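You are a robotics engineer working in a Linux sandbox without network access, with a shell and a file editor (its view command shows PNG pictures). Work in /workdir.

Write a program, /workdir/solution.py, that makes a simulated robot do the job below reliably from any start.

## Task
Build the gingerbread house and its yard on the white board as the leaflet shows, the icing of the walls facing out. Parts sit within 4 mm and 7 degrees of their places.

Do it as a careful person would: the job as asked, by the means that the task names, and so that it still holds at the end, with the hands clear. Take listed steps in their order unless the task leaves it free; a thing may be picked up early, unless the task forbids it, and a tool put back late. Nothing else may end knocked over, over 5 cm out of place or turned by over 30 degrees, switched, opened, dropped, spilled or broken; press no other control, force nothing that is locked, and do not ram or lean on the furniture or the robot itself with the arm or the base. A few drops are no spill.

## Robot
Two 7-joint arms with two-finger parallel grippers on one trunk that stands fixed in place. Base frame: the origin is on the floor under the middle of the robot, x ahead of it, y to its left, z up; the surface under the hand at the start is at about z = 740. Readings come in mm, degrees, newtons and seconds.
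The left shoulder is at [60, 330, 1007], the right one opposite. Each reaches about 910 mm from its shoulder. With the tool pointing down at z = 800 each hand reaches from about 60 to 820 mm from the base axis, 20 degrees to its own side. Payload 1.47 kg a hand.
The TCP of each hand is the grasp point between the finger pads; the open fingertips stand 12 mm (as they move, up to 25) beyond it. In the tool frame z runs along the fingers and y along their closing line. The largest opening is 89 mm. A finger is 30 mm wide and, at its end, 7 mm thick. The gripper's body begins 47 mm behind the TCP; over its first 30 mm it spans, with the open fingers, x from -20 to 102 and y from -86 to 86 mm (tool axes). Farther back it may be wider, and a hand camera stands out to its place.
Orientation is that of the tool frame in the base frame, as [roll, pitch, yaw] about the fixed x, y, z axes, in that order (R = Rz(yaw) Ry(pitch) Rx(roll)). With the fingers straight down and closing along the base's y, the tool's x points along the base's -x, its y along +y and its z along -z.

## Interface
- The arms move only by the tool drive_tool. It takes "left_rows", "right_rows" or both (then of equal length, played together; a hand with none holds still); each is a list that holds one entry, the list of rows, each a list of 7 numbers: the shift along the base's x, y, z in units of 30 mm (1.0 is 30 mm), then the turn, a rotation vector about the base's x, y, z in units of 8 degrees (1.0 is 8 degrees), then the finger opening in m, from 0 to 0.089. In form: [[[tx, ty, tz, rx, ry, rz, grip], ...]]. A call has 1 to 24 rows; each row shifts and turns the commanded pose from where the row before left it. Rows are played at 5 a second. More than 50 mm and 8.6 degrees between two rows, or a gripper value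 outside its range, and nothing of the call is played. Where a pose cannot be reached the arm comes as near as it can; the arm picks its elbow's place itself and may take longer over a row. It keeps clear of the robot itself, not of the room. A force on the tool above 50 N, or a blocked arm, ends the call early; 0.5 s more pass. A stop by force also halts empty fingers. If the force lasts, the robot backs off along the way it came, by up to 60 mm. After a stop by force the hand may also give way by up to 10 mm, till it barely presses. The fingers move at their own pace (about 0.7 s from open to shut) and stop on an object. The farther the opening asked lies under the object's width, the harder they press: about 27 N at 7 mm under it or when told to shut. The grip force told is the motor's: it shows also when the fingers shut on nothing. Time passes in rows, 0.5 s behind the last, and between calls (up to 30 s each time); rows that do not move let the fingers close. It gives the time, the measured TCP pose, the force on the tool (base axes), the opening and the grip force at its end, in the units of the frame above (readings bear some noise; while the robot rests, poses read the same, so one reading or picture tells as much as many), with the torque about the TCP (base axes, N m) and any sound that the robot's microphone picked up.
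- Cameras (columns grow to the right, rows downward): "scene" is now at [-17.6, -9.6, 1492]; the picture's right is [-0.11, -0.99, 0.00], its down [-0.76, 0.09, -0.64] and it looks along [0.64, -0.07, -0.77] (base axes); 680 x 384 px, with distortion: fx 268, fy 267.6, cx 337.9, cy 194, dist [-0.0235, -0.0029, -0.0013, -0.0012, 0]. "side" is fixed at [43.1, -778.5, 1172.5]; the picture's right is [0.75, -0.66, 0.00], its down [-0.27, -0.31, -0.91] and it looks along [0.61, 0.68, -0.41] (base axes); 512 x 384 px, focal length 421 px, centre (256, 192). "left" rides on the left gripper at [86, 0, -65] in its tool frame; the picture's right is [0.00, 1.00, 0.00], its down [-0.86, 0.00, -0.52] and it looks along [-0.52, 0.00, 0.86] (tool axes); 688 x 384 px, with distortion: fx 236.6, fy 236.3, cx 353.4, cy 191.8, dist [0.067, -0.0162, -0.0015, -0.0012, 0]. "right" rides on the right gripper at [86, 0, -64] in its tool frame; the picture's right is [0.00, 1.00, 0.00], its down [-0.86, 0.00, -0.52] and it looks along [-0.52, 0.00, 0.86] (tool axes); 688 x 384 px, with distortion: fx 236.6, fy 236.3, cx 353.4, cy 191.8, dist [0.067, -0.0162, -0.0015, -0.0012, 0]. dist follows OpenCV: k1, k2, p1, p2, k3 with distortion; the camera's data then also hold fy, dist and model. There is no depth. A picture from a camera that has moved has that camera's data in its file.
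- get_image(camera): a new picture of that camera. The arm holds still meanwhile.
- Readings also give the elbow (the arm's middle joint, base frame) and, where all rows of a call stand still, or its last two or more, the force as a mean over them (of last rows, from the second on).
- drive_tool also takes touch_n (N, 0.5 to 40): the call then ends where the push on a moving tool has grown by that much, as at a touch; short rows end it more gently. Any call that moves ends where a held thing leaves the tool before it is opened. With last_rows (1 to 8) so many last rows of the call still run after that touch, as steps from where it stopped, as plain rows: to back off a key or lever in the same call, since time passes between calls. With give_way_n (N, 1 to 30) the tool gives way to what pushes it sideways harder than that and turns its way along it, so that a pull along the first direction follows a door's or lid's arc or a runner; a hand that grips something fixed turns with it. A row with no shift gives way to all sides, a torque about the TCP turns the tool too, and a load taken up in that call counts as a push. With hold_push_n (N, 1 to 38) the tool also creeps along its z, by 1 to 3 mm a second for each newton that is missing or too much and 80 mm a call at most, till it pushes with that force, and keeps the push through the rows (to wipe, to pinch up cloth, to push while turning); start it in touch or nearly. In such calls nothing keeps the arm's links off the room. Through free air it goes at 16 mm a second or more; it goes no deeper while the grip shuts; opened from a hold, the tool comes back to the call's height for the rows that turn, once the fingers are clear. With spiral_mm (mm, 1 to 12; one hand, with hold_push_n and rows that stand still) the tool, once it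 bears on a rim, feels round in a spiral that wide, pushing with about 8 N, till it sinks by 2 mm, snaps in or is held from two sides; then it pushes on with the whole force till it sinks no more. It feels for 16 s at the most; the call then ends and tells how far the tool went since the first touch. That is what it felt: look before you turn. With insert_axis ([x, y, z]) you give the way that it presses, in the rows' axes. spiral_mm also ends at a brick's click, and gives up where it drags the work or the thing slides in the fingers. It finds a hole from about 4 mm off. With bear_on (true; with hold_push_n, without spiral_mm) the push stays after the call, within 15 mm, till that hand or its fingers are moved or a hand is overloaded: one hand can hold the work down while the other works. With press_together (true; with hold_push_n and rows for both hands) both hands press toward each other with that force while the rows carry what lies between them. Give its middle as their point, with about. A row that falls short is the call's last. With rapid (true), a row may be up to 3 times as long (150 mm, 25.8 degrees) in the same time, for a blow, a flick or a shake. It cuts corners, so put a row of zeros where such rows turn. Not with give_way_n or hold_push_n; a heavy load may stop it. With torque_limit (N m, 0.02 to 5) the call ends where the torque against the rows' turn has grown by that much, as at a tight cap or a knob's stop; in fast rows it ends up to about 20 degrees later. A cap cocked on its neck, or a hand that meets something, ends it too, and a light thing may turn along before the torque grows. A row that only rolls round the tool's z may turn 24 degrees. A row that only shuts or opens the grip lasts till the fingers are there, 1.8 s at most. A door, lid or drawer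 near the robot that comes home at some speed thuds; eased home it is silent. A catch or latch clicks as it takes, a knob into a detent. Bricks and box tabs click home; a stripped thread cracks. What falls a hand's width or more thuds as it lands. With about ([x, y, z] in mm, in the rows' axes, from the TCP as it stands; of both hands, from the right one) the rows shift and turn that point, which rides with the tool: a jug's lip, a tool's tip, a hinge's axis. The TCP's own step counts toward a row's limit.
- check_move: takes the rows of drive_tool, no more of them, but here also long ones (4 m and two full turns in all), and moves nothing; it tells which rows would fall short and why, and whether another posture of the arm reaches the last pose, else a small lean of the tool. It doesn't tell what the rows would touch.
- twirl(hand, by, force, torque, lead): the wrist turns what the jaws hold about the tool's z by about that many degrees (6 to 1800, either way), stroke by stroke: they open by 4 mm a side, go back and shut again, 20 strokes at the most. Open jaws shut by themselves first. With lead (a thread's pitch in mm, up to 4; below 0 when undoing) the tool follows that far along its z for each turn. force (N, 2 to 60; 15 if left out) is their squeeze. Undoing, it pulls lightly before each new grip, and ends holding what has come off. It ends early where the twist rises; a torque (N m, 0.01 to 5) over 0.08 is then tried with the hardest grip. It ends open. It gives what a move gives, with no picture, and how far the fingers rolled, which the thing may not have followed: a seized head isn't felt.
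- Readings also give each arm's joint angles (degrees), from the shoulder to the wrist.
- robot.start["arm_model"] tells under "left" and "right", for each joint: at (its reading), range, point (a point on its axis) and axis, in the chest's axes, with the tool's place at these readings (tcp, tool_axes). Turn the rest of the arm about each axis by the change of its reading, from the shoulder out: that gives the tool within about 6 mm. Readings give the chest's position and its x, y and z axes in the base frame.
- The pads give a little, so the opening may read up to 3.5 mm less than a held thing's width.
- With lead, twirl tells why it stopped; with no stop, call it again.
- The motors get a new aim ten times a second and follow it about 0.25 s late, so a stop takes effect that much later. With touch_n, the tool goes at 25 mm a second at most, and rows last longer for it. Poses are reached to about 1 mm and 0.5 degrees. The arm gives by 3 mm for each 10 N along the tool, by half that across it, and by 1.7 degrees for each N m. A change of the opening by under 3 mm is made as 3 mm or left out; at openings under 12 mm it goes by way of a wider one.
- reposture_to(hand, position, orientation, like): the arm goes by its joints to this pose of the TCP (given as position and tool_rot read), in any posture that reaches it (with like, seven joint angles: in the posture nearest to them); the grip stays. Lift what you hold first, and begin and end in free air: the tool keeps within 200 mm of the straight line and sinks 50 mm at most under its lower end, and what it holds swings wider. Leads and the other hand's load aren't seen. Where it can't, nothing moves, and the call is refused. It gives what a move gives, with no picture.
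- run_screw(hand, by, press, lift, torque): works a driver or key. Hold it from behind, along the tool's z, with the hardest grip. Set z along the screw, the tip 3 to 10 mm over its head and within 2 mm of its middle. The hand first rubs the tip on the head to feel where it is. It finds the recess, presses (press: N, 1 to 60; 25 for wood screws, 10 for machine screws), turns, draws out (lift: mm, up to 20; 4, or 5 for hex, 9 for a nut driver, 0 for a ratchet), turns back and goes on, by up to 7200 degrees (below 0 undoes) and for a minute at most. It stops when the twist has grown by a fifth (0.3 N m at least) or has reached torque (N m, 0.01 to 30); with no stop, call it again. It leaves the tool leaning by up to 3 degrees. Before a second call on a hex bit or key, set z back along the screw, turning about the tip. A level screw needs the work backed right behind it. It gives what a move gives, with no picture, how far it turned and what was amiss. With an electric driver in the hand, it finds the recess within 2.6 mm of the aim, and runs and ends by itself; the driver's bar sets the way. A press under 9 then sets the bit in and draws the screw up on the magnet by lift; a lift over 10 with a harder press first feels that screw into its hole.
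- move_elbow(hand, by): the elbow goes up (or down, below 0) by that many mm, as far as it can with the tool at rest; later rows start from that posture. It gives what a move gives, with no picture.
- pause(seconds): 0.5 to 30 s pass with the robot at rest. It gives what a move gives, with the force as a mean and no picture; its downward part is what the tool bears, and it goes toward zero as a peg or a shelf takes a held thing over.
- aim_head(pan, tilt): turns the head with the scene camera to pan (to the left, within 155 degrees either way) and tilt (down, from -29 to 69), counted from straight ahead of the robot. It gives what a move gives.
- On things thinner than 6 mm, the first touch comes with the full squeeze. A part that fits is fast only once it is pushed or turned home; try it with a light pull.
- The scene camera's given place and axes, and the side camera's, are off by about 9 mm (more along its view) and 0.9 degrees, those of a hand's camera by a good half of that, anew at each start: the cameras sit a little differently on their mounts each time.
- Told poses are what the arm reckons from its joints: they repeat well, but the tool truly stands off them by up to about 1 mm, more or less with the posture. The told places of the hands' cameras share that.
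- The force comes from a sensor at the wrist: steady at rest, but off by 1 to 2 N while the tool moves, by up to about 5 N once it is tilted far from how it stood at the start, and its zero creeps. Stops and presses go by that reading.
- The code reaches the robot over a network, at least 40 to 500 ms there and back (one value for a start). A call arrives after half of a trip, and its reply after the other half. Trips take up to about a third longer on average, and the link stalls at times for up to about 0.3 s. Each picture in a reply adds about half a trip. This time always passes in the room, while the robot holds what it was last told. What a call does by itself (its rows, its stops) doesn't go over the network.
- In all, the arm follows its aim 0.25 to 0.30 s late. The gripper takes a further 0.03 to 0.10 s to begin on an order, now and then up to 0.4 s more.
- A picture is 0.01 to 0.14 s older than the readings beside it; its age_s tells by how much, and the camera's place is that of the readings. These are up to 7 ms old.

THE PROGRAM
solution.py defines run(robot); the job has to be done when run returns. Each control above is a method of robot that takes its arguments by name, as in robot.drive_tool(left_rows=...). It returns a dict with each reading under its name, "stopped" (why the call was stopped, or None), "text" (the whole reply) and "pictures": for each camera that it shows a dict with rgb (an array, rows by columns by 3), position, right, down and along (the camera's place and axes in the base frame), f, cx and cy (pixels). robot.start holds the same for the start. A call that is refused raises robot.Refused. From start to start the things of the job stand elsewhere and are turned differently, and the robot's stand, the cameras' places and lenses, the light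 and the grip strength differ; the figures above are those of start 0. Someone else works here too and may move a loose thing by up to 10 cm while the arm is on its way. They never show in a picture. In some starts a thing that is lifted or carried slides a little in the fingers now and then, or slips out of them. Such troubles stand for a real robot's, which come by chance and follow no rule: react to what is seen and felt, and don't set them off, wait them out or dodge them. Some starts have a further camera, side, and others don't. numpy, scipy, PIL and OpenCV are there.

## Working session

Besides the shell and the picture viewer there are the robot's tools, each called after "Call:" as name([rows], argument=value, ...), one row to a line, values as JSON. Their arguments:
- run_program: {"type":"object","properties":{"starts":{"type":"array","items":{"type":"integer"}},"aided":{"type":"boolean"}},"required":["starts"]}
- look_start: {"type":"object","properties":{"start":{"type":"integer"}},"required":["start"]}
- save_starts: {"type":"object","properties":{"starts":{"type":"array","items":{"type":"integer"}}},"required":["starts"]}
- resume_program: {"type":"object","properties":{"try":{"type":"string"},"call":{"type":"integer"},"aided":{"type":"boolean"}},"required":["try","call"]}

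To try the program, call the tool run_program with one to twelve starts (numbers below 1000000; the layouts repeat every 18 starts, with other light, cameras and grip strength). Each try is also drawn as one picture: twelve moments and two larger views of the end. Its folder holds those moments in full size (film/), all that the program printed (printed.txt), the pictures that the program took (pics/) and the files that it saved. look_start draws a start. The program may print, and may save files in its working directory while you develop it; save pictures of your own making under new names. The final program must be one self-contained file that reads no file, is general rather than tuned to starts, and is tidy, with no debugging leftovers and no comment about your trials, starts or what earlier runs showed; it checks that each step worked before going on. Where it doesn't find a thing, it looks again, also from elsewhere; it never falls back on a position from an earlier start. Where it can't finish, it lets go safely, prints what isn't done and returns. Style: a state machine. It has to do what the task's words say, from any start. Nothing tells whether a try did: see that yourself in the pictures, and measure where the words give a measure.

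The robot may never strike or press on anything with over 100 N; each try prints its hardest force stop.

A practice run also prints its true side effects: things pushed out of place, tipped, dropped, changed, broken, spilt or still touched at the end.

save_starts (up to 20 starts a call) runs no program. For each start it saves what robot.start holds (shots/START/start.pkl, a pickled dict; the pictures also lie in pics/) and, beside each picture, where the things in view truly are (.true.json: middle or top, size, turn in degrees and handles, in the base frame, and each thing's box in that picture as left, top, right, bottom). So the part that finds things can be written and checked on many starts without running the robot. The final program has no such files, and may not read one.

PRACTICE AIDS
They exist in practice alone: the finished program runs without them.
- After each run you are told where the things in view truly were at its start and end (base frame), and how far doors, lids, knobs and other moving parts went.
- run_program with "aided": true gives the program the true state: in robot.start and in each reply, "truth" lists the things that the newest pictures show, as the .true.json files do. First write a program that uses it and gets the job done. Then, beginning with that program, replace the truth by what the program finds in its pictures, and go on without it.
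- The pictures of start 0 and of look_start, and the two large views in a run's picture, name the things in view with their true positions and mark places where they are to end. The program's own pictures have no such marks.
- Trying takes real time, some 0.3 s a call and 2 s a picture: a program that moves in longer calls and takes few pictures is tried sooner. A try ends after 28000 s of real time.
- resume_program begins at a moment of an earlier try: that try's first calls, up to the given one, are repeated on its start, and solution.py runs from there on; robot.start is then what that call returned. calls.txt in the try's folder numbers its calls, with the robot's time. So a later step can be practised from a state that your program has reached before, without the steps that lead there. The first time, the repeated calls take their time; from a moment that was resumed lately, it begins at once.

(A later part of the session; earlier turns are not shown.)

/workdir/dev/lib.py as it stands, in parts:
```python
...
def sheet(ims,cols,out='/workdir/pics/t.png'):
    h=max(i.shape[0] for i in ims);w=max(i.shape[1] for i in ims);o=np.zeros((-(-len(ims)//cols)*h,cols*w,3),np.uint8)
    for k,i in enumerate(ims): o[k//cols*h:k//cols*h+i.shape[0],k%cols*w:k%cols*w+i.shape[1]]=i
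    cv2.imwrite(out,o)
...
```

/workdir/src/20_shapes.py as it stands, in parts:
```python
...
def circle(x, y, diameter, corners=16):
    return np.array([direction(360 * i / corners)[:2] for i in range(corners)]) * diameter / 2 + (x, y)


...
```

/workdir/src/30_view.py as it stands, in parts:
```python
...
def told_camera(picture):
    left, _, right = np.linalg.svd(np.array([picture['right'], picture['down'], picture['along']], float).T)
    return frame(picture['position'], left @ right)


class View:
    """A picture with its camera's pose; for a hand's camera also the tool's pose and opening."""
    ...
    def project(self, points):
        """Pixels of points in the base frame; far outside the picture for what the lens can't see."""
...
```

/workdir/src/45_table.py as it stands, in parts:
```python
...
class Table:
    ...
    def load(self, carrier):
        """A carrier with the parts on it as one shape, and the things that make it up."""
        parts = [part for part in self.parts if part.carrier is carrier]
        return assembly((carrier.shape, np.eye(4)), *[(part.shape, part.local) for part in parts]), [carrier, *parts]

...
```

View /workdir/runs/021_start87/film.png

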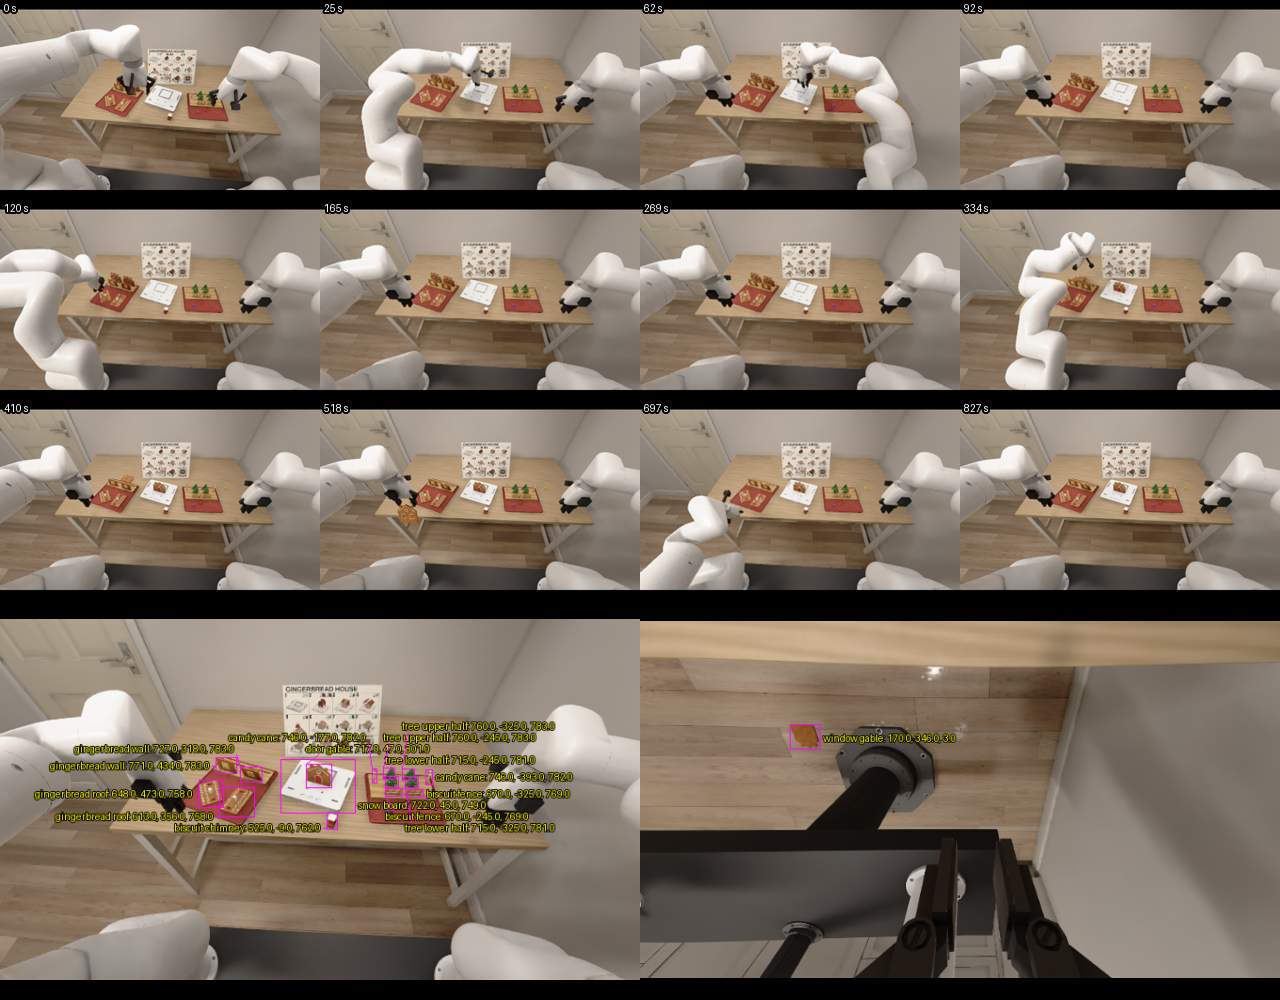

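```bash
cd /workdir/dev && cat rv.py | head -40; python rv.py 021_start87 8 9 10 11 12 13 && cat ../src/33_fit.py ../src/35_search.py
```

```text
from lib import *
NM={'board':BOARD,'gable':GABLE,'wall':WALL,'roof':ROOF,'chimney':CHIMNEY,'fence':FENCE,'lower':LOWER_TREE,'upper':UPPER_TREE,'cane':CANE,'leaflet':LEAFLET,'hrack':HOUSE_RACK,'yrack':YARD_RACK,**{c.name.lower():s for c,s in GUMDROPS.items()}}
def rec(d):
    d=glob.glob(f'/workdir/runs/{d}*')[0] if not d.startswith('/') else d
    return pickle.load(open(d+'/rec.pkl','rb'))
def pic(r): return {**r['pic'],'rgb':cv2.imdecode(r['pic']['rgb'],1)}
def vw(r): return View(pic(r),r['pose'] if 'pose' in r else told_camera(r['pic'])@r['correction'],r['white'],r['tool'],r['opening'])
def show(r,scale=1.4,label='',crop=None,only=None):
    v=vw(r);items=[(NM[n],p) for n,p in r['fits'] if n in NM and (only is None or n in only)]
    return draw(v,items,scale,gain=1.15,flip=r['tool'] is not None,label=label+' '+r['state']+' '+r['part'],crop=crop)
def terr(r,shape,pose):
    c=[t for t in r['truth'] or [] if SH.get(t['name']) is shape]
    if not c: return np.full(3,np.nan)
    m=apply(pose,shape.middle);t=min(c,key=lambda t:length(m-t['centre']));return (m-t['centre'])@pose[:3,:3]
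if __name__=='__main__':
    R=rec(sys.argv[1]);ids=list(map(int,sys.argv[2:]))
    sheet([show(R[i],1.4 if len(ids)<7 else .93,str(i)) for i in ids],2 if len(ids)<7 else 3)
# ------------------------------------------------------------------ fitting shapes to pictures

Fit = collections.namedtuple('Fit', 'pose information support samples')


def fit(shape, pose, views, spread, bodies=(), pivot=None, reaches=(4, 2.5, 2)):
    """Moves a shape so that its edges lie on the pictures' edges.

    spread tells how far it may have moved along and about the axes of the pivot (if none is given:
    the base's axes, through its middle); bodies may hide it.
    The result's support is the share of its visible edges that the pictures confirm.
    """
    start = shift(apply(pose, shape.middle)) if pivot is None else pivot
    pose, local = start, inverse(start) @ pose
    prior = np.diag(1 / np.square(np.maximum(spread, 1e-3)))
    nudges = np.array([motion(0.01 * step) for step in np.eye(6)])
    information, agreement = prior, []
    for reach in reaches:
        matches = []
        for view in views:
            shown = view.outline(shape, pose @ local, bodies)
            if len(shown):
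                points = apply(local, shape.edge[shown])
                pixels = view.project(apply(pose, points))
                along = view.project(apply(pose @ local, shape.edge[shown] + shape.along[shown])) - pixels
                across, offsets, strengths = view.steps(pixels, unit(along), reach)
                clarity = strengths ** 2 / (strengths ** 2 + WEAK_STEP ** 2) * strengths / (strengths[:, :1] + 1e-6)
                weight = np.minimum(np.linalg.norm(along, axis=1), 1)
                matches.append((view, points, across, (pixels * across).sum(1)[:, None] + offsets, clarity, weight))
        for width in np.geomspace(reach * 0.6, max(reach * 0.25, 0.6), 4):
            information, pull, agreement = prior.copy(), -prior @ step_between(start, pose), []
            for view, points, across, found, clarity, weight in matches:
                here = (view.project(apply(pose, points)) * across).sum(1)
                slopes = np.array([(view.project(apply(pose @ nudge, points)) * across).sum(1) - here
                                   for nudge in nudges]).T / 0.01
                errors = found - here[:, None]
                trust = clarity * np.exp(-0.5 * (errors / width) ** 2)
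                trust *= weight[:, None] / (trust.sum(1, keepdims=True) + 0.3)
                information += slopes.T @ (slopes * trust.sum(1, keepdims=True))
                pull += slopes.T @ (trust * errors).sum(1)
                agreement.append(np.c_[(clarity * np.exp(-0.5 * errors ** 2)).max(1) * weight, weight])
            pose = pose @ motion(1.3 * np.linalg.solve(information, pull))
    confirmed, samples = np.vstack(agreement).sum(0) if agreement else (0.0, 0.0)
    return Fit(pose @ local, information - prior, float(confirmed / max(samples, 1)), float(samples))


def calibrate(views, fits):
    """Finds how a hand's camera really sits, from the board as it was fitted in several pictures.

    Returns the correction to the camera's pose, the board's pose, and each picture's misfit.
    """
    first = rested(fits[0].pose, BOARD_TOP)
    arm_noise = np.diag(np.square([0.3, 0.3, 0.3, 0.08, 0.08, 0.08]))
    scales = [np.linalg.cholesky(np.linalg.inv(np.linalg.inv(found.information + 1e-3 * np.eye(6)) + arm_noise)).T
              for found in fits]

    def board(guess):
        return first @ motion(np.r_[guess[6:9], 0, 0, guess[9]])

    def misfits(guess):
        return np.array([scale @ step_between(board(guess), about(view.pose, motion(guess[:6])) @ found.pose)
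                         for view, found, scale in zip(views, fits, scales)])

    spread = (6, 6, 12, 1, 1, 1, 50, 50, 0.2, 10)
    best = least_squares(lambda guess: np.r_[misfits(guess).ravel(), guess / spread], np.zeros(10)).x
    return motion(best[:6]), board(best), np.linalg.norm(misfits(best), axis=1)


def pads_offset(views, correction, opening):
    """The step from the told TCP to the middle between the pads, from pictures with the same opening."""
    views = [copy.copy(view) for view in views]
    for view in views:
        view.pose, view.fingers = inverse(view.fingers[0][1]) @ view.pose @ correction, []
    found = fit(pads_shape(opening), np.eye(4), views, (1, 2, 1, 0, 0, 0), pivot=np.eye(4), reaches=(6, 4, 2.5, 2))
    return shift(0, np.clip(found.pose[1, 3], -2, 2), 0)


# ------------------------------------------------------------------ searching pictures for shapes

DICE = np.random.default_rng(0)
Sighting = collections.namedtuple('Sighting', 'pose support colour samples')
UNSEEN = Sighting(None, 0.0, 0.0, 0.0)


def scatter(spread, count):
    """Random small motions; spread gives their sizes along and about the axes."""
    steps = DICE.normal(size=(count, 6)) * spread
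    poses = np.tile(np.eye(4), (count, 1, 1))
    poses[:, :3, 3], poses[:, :3, :3] = steps[:, :3], Rotation.from_rotvec(steps[:, 3:], degrees=True).as_matrix()
    return poses


def resemblance(shape, poses, views, blur, count):
    """A quick score for each of many poses, from so many samples of the shape's edges and faces."""
    edge, skin = (np.linspace(0, len(samples) - 1, count).astype(int) for samples in (shape.edge, shape.skin))
    axes, places = transposed(poses[:, :3, :3]), poses[:, None, :3, 3]
    points = np.vstack([shape.edge[edge], shape.edge[edge] + shape.along[edge], shape.skin[skin]]) @ axes + places
    score = np.zeros(len(poses))
    for view in views:
        eye = ((view.eye - places) @ poses[:, :3, :3])[:, 0]
        a, b, front = (eye @ normals.T > (normals * samples).sum(1) for normals, samples in (
            (shape.normal_a[edge], shape.edge[edge]), (shape.normal_b[edge], shape.edge[edge]),
            (shape.skin_normal[skin], shape.skin[skin])))
        pixels = view.project(points)
        u, v = np.moveaxis(np.clip(pixels + 0.5, 0, view.size - 1).astype(int), -1, 0)
        along = unit(pixels[:, count:-count] - pixels[:, :count])
        (ridges, likeness), clear = view.cues(blur), view.clear[v, u]
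        ridges = ridges[v[:, :count], u[:, :count]]
        lined = ridges[..., 0] * (2 * along[..., 0] ** 2 - 1) + ridges[..., 1] * 2 * along[..., 0] * along[..., 1]
        tinted = likeness[v[:, -count:], u[:, -count:], shape.skin_colour[skin]] / 255
        showing = (a != b) + 0.4 * (a & b & shape.crease[edge])
        score += ((lined - 0.15) * showing * clear[:, :count]).sum(1) / np.maximum(showing.sum(1), 1)
        score += ((tinted - 0.4) * front * clear[:, -count:]).sum(1) / np.maximum(front.sum(1), 1)
    return score


def guesses(shape, colour, views, rests, bodies=(), count=20000, near=None, radius=0.0):
    """Poses that put a shape onto pixels of one of its colours which the bodies don't explain.

    rests are the shape's poses before any turn about the vertical or level shift.
    The poses lie anywhere on the table, or about within a radius of the place near.
    """
    weights = []
    for view in views:
        weight = (view.likeness[..., colour] / 255 * view.clear * view.beside(bodies)).ravel() ** 2 + 1e-9
        if near is not None:
            weight *= 1e-9 + (np.linalg.norm(view.ground - near[:2], axis=1) < radius + shape.radius)
        weights.append(weight)
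    poses = []
    for view, weight in zip(views, weights):
        share = 1 + int(count * weight.sum() / sum(map(np.sum, weights)))
        v, u = np.divmod(DICE.choice(len(weight), share, p=weight / weight.sum()), view.size[0])
        some = scatter((0, 0, 0, 0, 0, 1e4), share) @ np.array(rests)[DICE.integers(len(rests), size=share)]
        spots = shape.skin[DICE.choice(np.flatnonzero(shape.skin_colour == colour), share)]
        spots = np.einsum('nij,nj->ni', some[:, :3, :3], spots) + some[:, :3, 3]
        some[:, :3, 3] += view.at_height(np.c_[u, v], spots[:, 2]) - spots
        poses.append(some)
    poses = np.vstack(poses)
    return poses[(np.abs(poses[:, :2, 3] - (600, 0)) < (400, 800)).all(1)]


def sight(shape, pose, views, spread, bodies=(), pivot=None, reaches=(4, 2.5, 2)):
    """Fits a shape, and tells also how much of it shows its proper colour."""
    found, tints = fit(shape, pose, views, spread, bodies, pivot, reaches), [np.zeros(0)]
    for view in views:
        seen, u, v = view.faces(shape, found.pose, bodies)
        tints.append(view.likeness[v, u, shape.skin_colour[seen]] / 255)
    tints = np.hstack(tints)
    return Sighting(found.pose, found.support, float(tints.sum() / max(len(tints), 1)), found.samples)


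def search(shape, poses, views, spread, bodies=(), pivot=None, tries=4):
    """The best sighting that grows out of the given poses; spread and pivot are those of fit."""
    if not len(poses):
        return UNSEEN
    nearest = min(length(apply(poses[0], shape.middle) - view.eye) for view in views)
    blurs = [6, 3, 1.5] if 240 * shape.radius / nearest > 110 else [3, 1.5, 1]
    for count, keep in ((30, 2500), (100, 400)):
        if len(poses) > keep:
            scores = [resemblance(shape, poses[i:i + 300], views, blurs[0], count) for i in range(0, len(poses), 300)]
            poses = poses[np.argsort(-np.hstack(scores))[:keep]]
    corners = np.array([(*shape.low, 1), (*shape.high, 1), (shape.low[0], *shape.high[1:], 1)])
    climbed = []
    while len(poses) and len(climbed) < 3 * tries:
        pose = poses[0]
        poses = poses[np.linalg.norm(corners @ transposed(poses - pose), axis=2).max(1) > 0.25 * shape.radius + 5]
        for blur, scale in zip(np.repeat(blurs, 3), np.geomspace(1, 0.12, 9)):
            centre = shift(apply(pose, shape.middle)) if pivot is None else pivot
            trials = np.vstack([[pose], about(centre, scatter(np.array(spread) * scale, 60)) @ pose])
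            scores = resemblance(shape, trials, views, blur, 160)
            pose = trials[scores.argmax()]
        climbed.append((scores.max(), pose))
    sightings = []
    for _, pose in sorted(climbed, key=lambda pair: -pair[0]):
        if len(sightings) < tries and all(max(apart(pose, other.pose)) > 4 for other in sightings):
            sightings.append(sight(shape, pose, views, spread, bodies, pivot, (blurs[0] + 1, 3, 2.5, 2)))
    return max(sightings, key=merit)


def merit(sighting):
    return (sighting.support + 0.5 * min(sighting.colour, 0.75)) * sighting.samples / (sighting.samples + 12)


def likeliest(*sightings):
    """The first sighting, unless a later one is clearly better."""
    return functools.reduce(lambda a, b: b if merit(b) > merit(a) + 0.07 else a, sightings)


def convincing(sighting):
    return sighting.support > 0.5 and sighting.colour > 0.2 and sighting.samples > 25
```

View /workdir/pics/t.png

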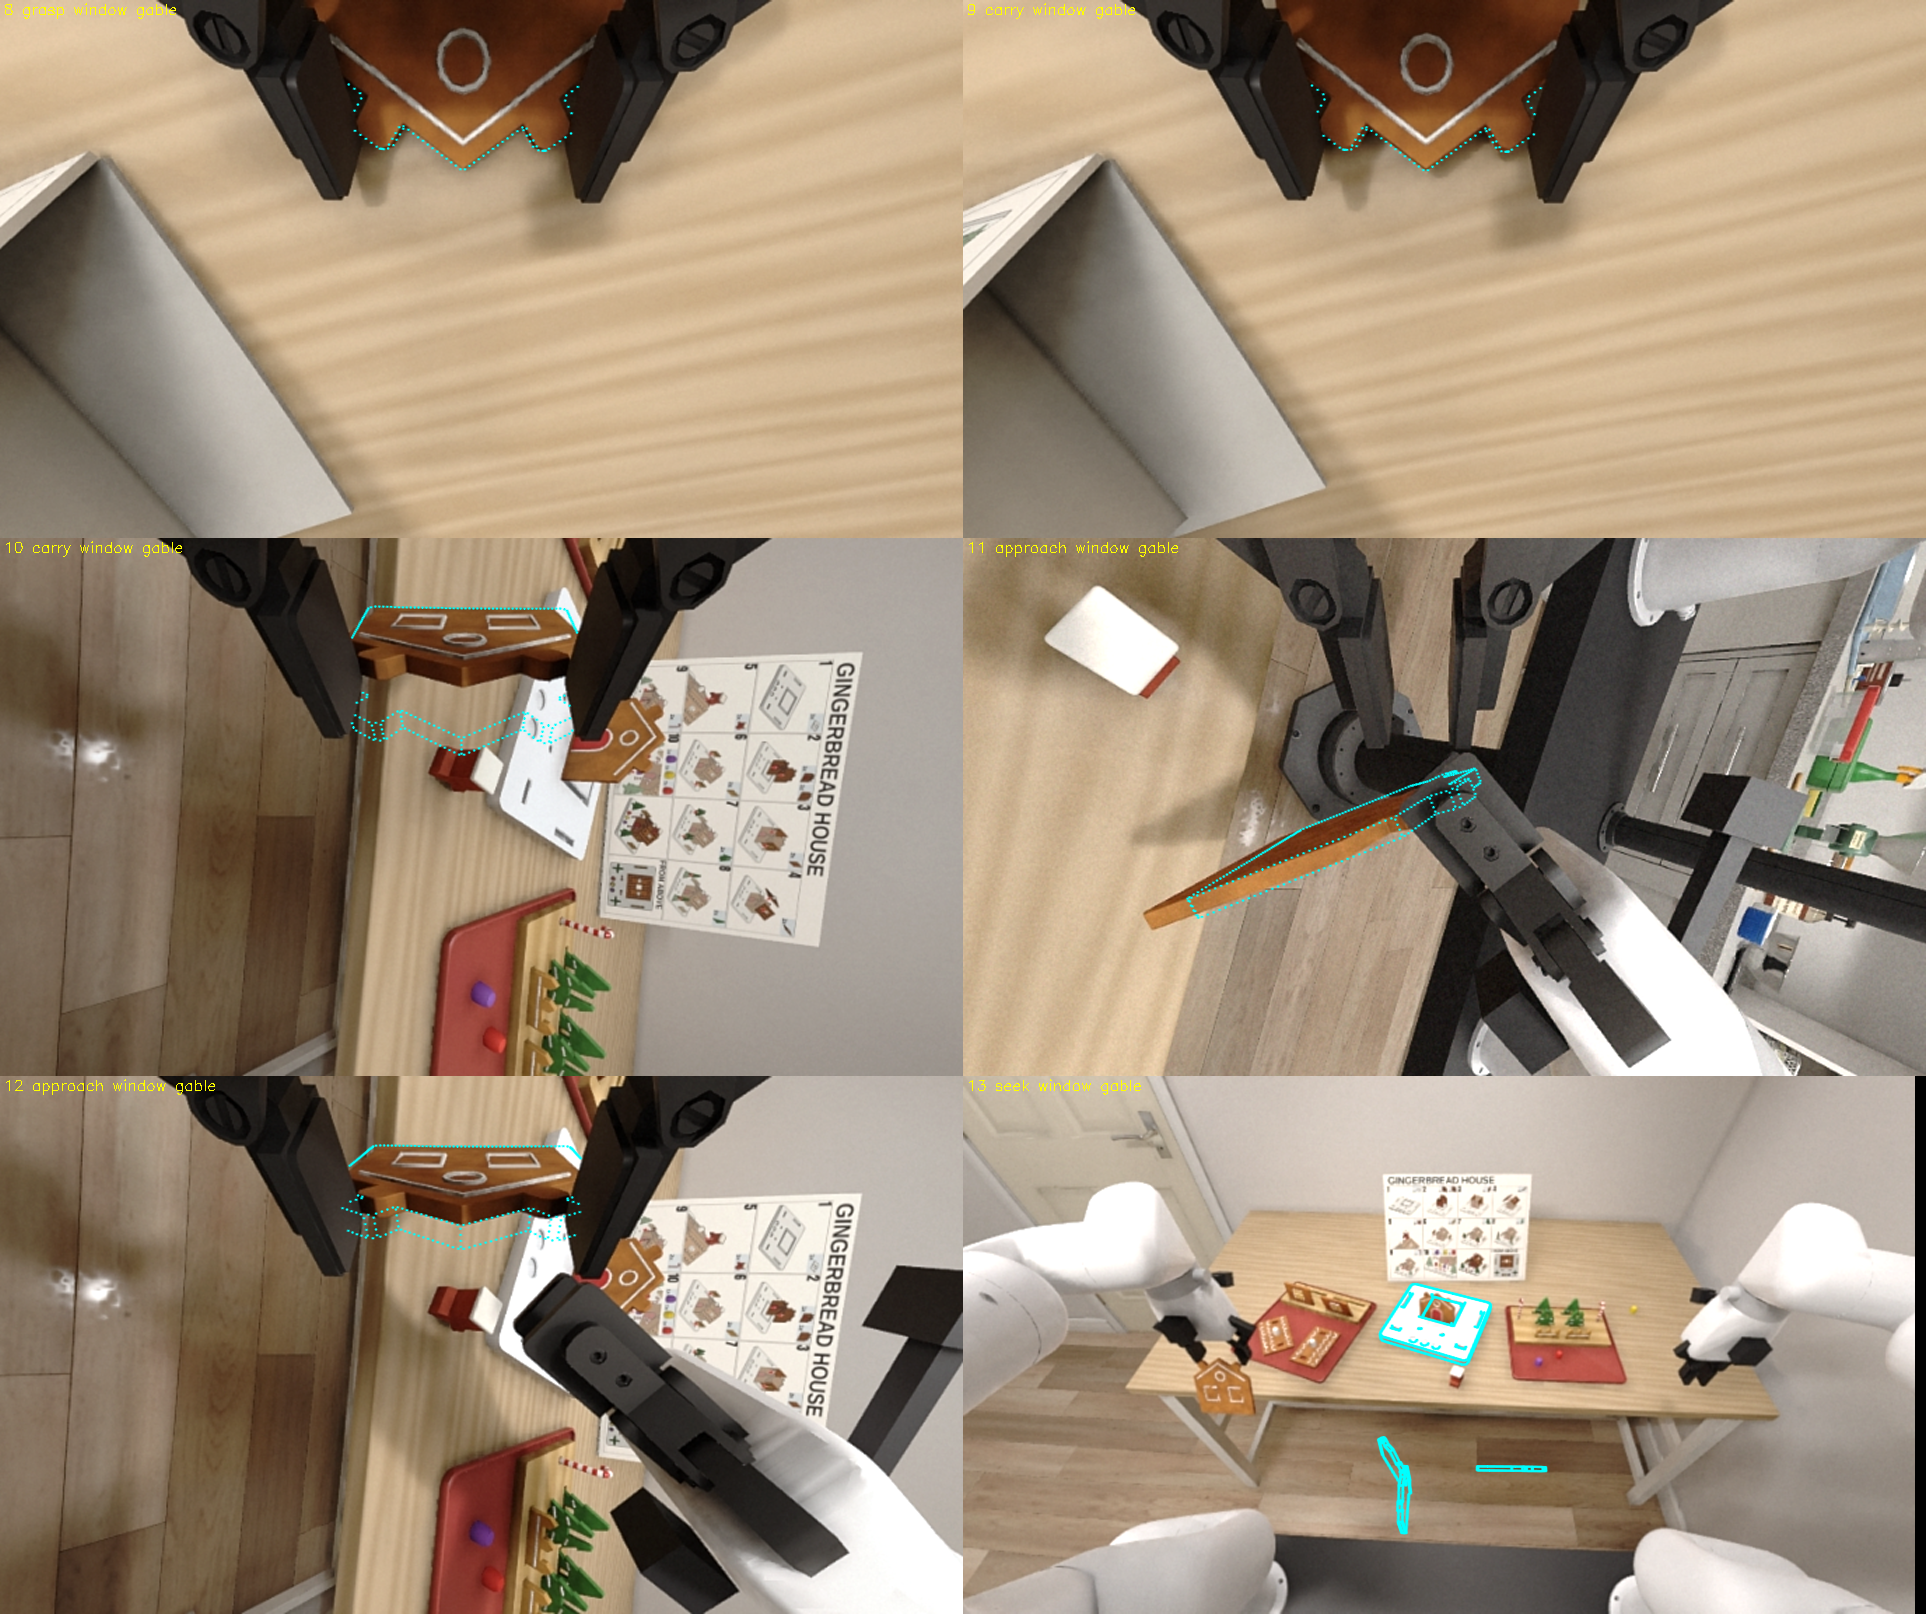

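```bash
cd /workdir/dev && cat lib.py | head -40; ls ../shots | head -50 | tr '\n' ' '; cat ../src/25_kit.py | sed -n 60,129p
```

```text
import glob,pickle,json,os,time,sys
for _f in sorted(glob.glob('/workdir/src/*.py')): exec(compile(open(_f).read(),_f,'exec'))
np.set_printoptions(suppress=True,precision=2,linewidth=170)
def picfile(p):
    p=p.replace('.png','');d=json.load(open(p+'.json'));d['rgb']=cv2.imread(p+'.png')[:,:,::-1].copy();return d
def draw(view,items,scale=2,bodies=None,gain=1.0,crop=None,flip=True,label=''):
    im=cv2.resize(np.clip(view.rgb[:,:,::-1]*gain,0,255).astype(np.uint8),None,fx=scale,fy=scale,interpolation=cv2.INTER_CUBIC);allp=[]
    for k,(sh,T) in enumerate(items):
        s=view.outline(sh,T,[b for b in (items if bodies is None else bodies) if b[1] is not T])
        uv=(view.project(apply(T,sh.edge[s]))+.5)*scale-.5;allp+=list(uv)
        for u in uv: cv2.circle(im,(int(u[0]*16),int(u[1]*16)),10,(255,255,0),-1,cv2.LINE_AA,4)
    if crop and len(allp):
        c=(np.min(allp,0)+np.max(allp,0))/2;im=cv2.getRectSubPix(im,crop,(float(round(c[0]))+.5,float(round(c[1]))+.5))
    elif crop: im=im[:crop[1],:crop[0]]
    if flip: im=im[::-1,::-1].copy()
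    if label: cv2.putText(im,label,(3,14),0,.5,(0,255,255),1)
    return im
def sheet(ims,cols,out='/workdir/pics/t.png'):
    h=max(i.shape[0] for i in ims);w=max(i.shape[1] for i in ims);o=np.zeros((-(-len(ims)//cols)*h,cols*w,3),np.uint8)
    for k,i in enumerate(ims): o[k//cols*h:k//cols*h+i.shape[0],k%cols*w:k%cols*w+i.shape[1]]=i
    cv2.imwrite(out,o)
SH={'snow board':BOARD,'door gable':GABLE,'window gable':GABLE,'gingerbread wall':WALL,'gingerbread roof':ROOF,'biscuit chimney':CHIMNEY,'biscuit fence':FENCE,'tree lower half':LOWER_TREE,'tree upper half':UPPER_TREE,'candy cane':CANE}
def tpose(t):
    sh=SH[t['name']];return sh,shift(t['centre'])@turn(Z*t['yaw'])@shift(-sh.middle)
0 1 10 11 12 13 14 15 16 17 2 3 4 5 6 7 8 9 BOARD = Shape([(Colour.WHITE, board_faces())], 3.0, bevelled=True)
GABLE = Shape([(Colour.BISCUIT, gable_faces())])
WALL = Shape([(Colour.BISCUIT, plate([(38, 0), (40, 2), (40, 68)]))])
ROOF = Shape([(Colour.BISCUIT, roof_faces()), (Colour.WHITE, turned((17, 7), (17, 20), (13, 26)))])
CHIMNEY = Shape([(Colour.BRICK, plate([(0, 9.7), (14, 0), (17, 0), (17, 12), (12, 17.5), (12, 41)], 24)),
                 (Colour.WHITE, box((-13.5, 13.5), (-13.5, 13.5), (41, 45)))], 1.5)
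FENCE = Shape([(Colour.PALE, plate([(28.5, 0), (30, 1.5), (30, 34), (24, 41), (18, 34), (18, 27), (6, 27),
                                       (6, 34), (0, 41)]))], 1.5)
LOWER_TREE = Shape([(Colour.GREEN, plate([(10.5, 0), (12, 1.5), (12, 12.5), (27, 12.5), (18.3, 29.7), (21.7, 29.7),
                                          (13, 46.7), (15.5, 46.7), (7.5, 64), (4.2, 64), (4.2, 35.3)]))], 1.5)
UPPER_TREE = Shape([(Colour.GREEN, plate([(4.15, 23), (4.15, 2), (6.15, 0), (27, 0), (18.2, 17.2), (21.7, 17.2),
                                          (13, 34.5), (15.5, 34.5), (2, 68)]))], 1.5)
CANE = Shape(cane_solids(), 1.5)
CANE_LEAN = turn(Y * 2)
GUMDROPS = {colour: Shape([(colour, turned((17.6, 0), (17.6, 11), (11.6, 18)))], 1.5)
            for colour in (Colour.RED, Colour.YELLOW, Colour.PURPLE)}
# The turns after which a part is as it was.
SYMMETRIES = {shape: np.array([turn(Z * angle) for angle in np.arange(0, 360, step)])
              for step, shapes in ((360, (GABLE, WALL, ROOF, CANE)), (180, (FENCE, LOWER_TREE, UPPER_TREE, CHIMNEY)),
                                   (22.5, GUMDROPS.values())) for shape in shapes}
# The turns that lay a part onto each side that it can rest on, the upright one first.
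SIDES = [turn(tip) for tip in (0 * X, 90 * X, -90 * X, 180 * X, 90 * Y, -90 * Y)]
# How much a part can shift along and turn about its axes in its seat.
PLAY = {**{shape: (0.2, 0.2, 0.1, 0.5, 0.1, 0.5) for shape in SYMMETRIES}, CANE: (0.2, 0.2, 0.2, 1, 2, 2),
        **{shape: (0.7, 0.7, 0.3, 0.3, 0.3, 0.1) for shape in GUMDROPS.values()}}
THIN = [shape for shape in SYMMETRIES if shape.high[1] < 5]
RESTS = {shape: SIDES[::3] if shape is ROOF else SIDES[:3] if shape in THIN else SIDES for shape in SYMMETRIES}


def rack(width, depth, standing):
    """A rack with its origin in the middle of its top, from the parts that stand in it."""
    holes = [circle(*pose[:2, 3], 9.6, 12) if shape is CANE else
             rectangle(*pose[:2, 3], np.ptp(shape.edge[shape.edge[:, 2] < 11, 0]) + 1.6, 8.6) for shape, pose in standing]
    outline = rectangle(0, 0, width, depth)
    faces = [[level(outline, 0)] + [level(hole[::-1], 0) for hole in holes], [level(outline[::-1], -14)]]
    faces += [face for loop in [outline] + [hole[::-1] for hole in holes] for face in bands(level(loop, -14), level(loop, 0))]
    return Shape([(Colour.PALE, faces)], 3.0)


HOUSE_PARTS = [(GABLE, shift(x, 24, -10)) for x in (62, -62)] + [(WALL, shift(x, -24, -10)) for x in (-62, 62)]
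YARD_PARTS = [(shape, shift(x, y, -10)) for shape, y in ((FENCE, -45), (LOWER_TREE, 0), (UPPER_TREE, 45))
              for x in (-40, 40)] + [(CANE, shift(x, 20, -14) @ turn(Z * 90) @ CANE_LEAN) for x in (-108, 108)]
HOUSE_RACK, YARD_RACK = rack(249, 78, HOUSE_PARTS), rack(249, 129, YARD_PARTS)
RACKED = {HOUSE_RACK: HOUSE_PARTS, YARD_RACK: YARD_PARTS}
RACK_TOP = TABLE + 19
TRAY_FLOOR = TABLE + 5
TRAY_SPANS = {HOUSE_RACK: (-242, 54), YARD_RACK: (-177, 78)}


def both(name, shape, x, y, z, entry, left=0, right=0):
    return [(f'{side} {name}', shape, shift(x * sign, y, z) @ turn(Z * yaw), entry)
            for side, sign, yaw in (('left', -1, left), ('right', 1, right))]


# The leaflet's steps: each part's name and shape, its place on the board, and how far it slides in.
STEPS = [('door gable', GABLE, shift(0, HOUSE_Y - 45, -SLOT_DEPTH), 12),
         ('window gable', GABLE, shift(0, HOUSE_Y + 45, -SLOT_DEPTH) @ turn(Z * 180), 12),
         *both('wall', WALL, 46.5, HOUSE_Y, -SLOT_DEPTH, 76, -90, 90),
         *[(name, shape, place @ turn(Y * PITCH) @ shift(TAB_FROM_RIDGE, 0, 0), entry)
           for name, shape, place, entry in both('roof', ROOF, 0, HOUSE_Y, APEX - SLOT_DEPTH, 11, 180)],
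         ('chimney', CHIMNEY, shift(0, HOUSE_Y, 105.8 - SLOT_DEPTH), 8),
         *both('fence', FENCE, 109, HOUSE_Y, -SLOT_DEPTH, 12, -90, 90),
         *both('lower tree half', LOWER_TREE, 92, -72, -SLOT_DEPTH, 12),
         *both('upper tree half', UPPER_TREE, 92, -72, 1, 52, 90, 90),
         *[(name, shape, place @ CANE_LEAN, entry) for name, shape, place, entry in both('candy cane', CANE, 32, -48, -12, 12, 180)],
         *[(f'{colour.name.lower()} gumdrop', shape, shift(x, -92, -DIMPLE_DEPTH), 4)
           for x, (colour, shape) in zip((-32, 0, 32), GUMDROPS.items())]]
LEAFLET = Shape([(Colour.WHITE, moved(box((-210, 210), (0, 2), (0, 297)), shift(0, 0, 4) @ turn(X * -30)))], 6.0)
```

```bash
cd /workdir/dev && cat > t47.py <<'E'
from lib import *
ims=[]
for s in (0,3,7,11,14,16):
    st=pickle.load(open(f'/workdir/shots/{s}/start.pkl','rb'));p=st['pictures']['scene']
    v=View(p,told_camera(p),(1,1,1))
    im=cv2.resize(p['rgb'][:,:,::-1],None,fx=.95,fy=.95).copy()
    for x,c in ((400,(0,0,255)),(450,(0,255,0)),(500,(255,0,0))):
        for u in v.project(np.array([(x,y,740.) for y in range(-800,801,25)]))*.95: cv2.circle(im,(int(u[0]),int(u[1])),1,c,-1)
    ims.append(im[60:340])
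sheet(ims,2)
E
python t47.py
```

```text
(no output)
```

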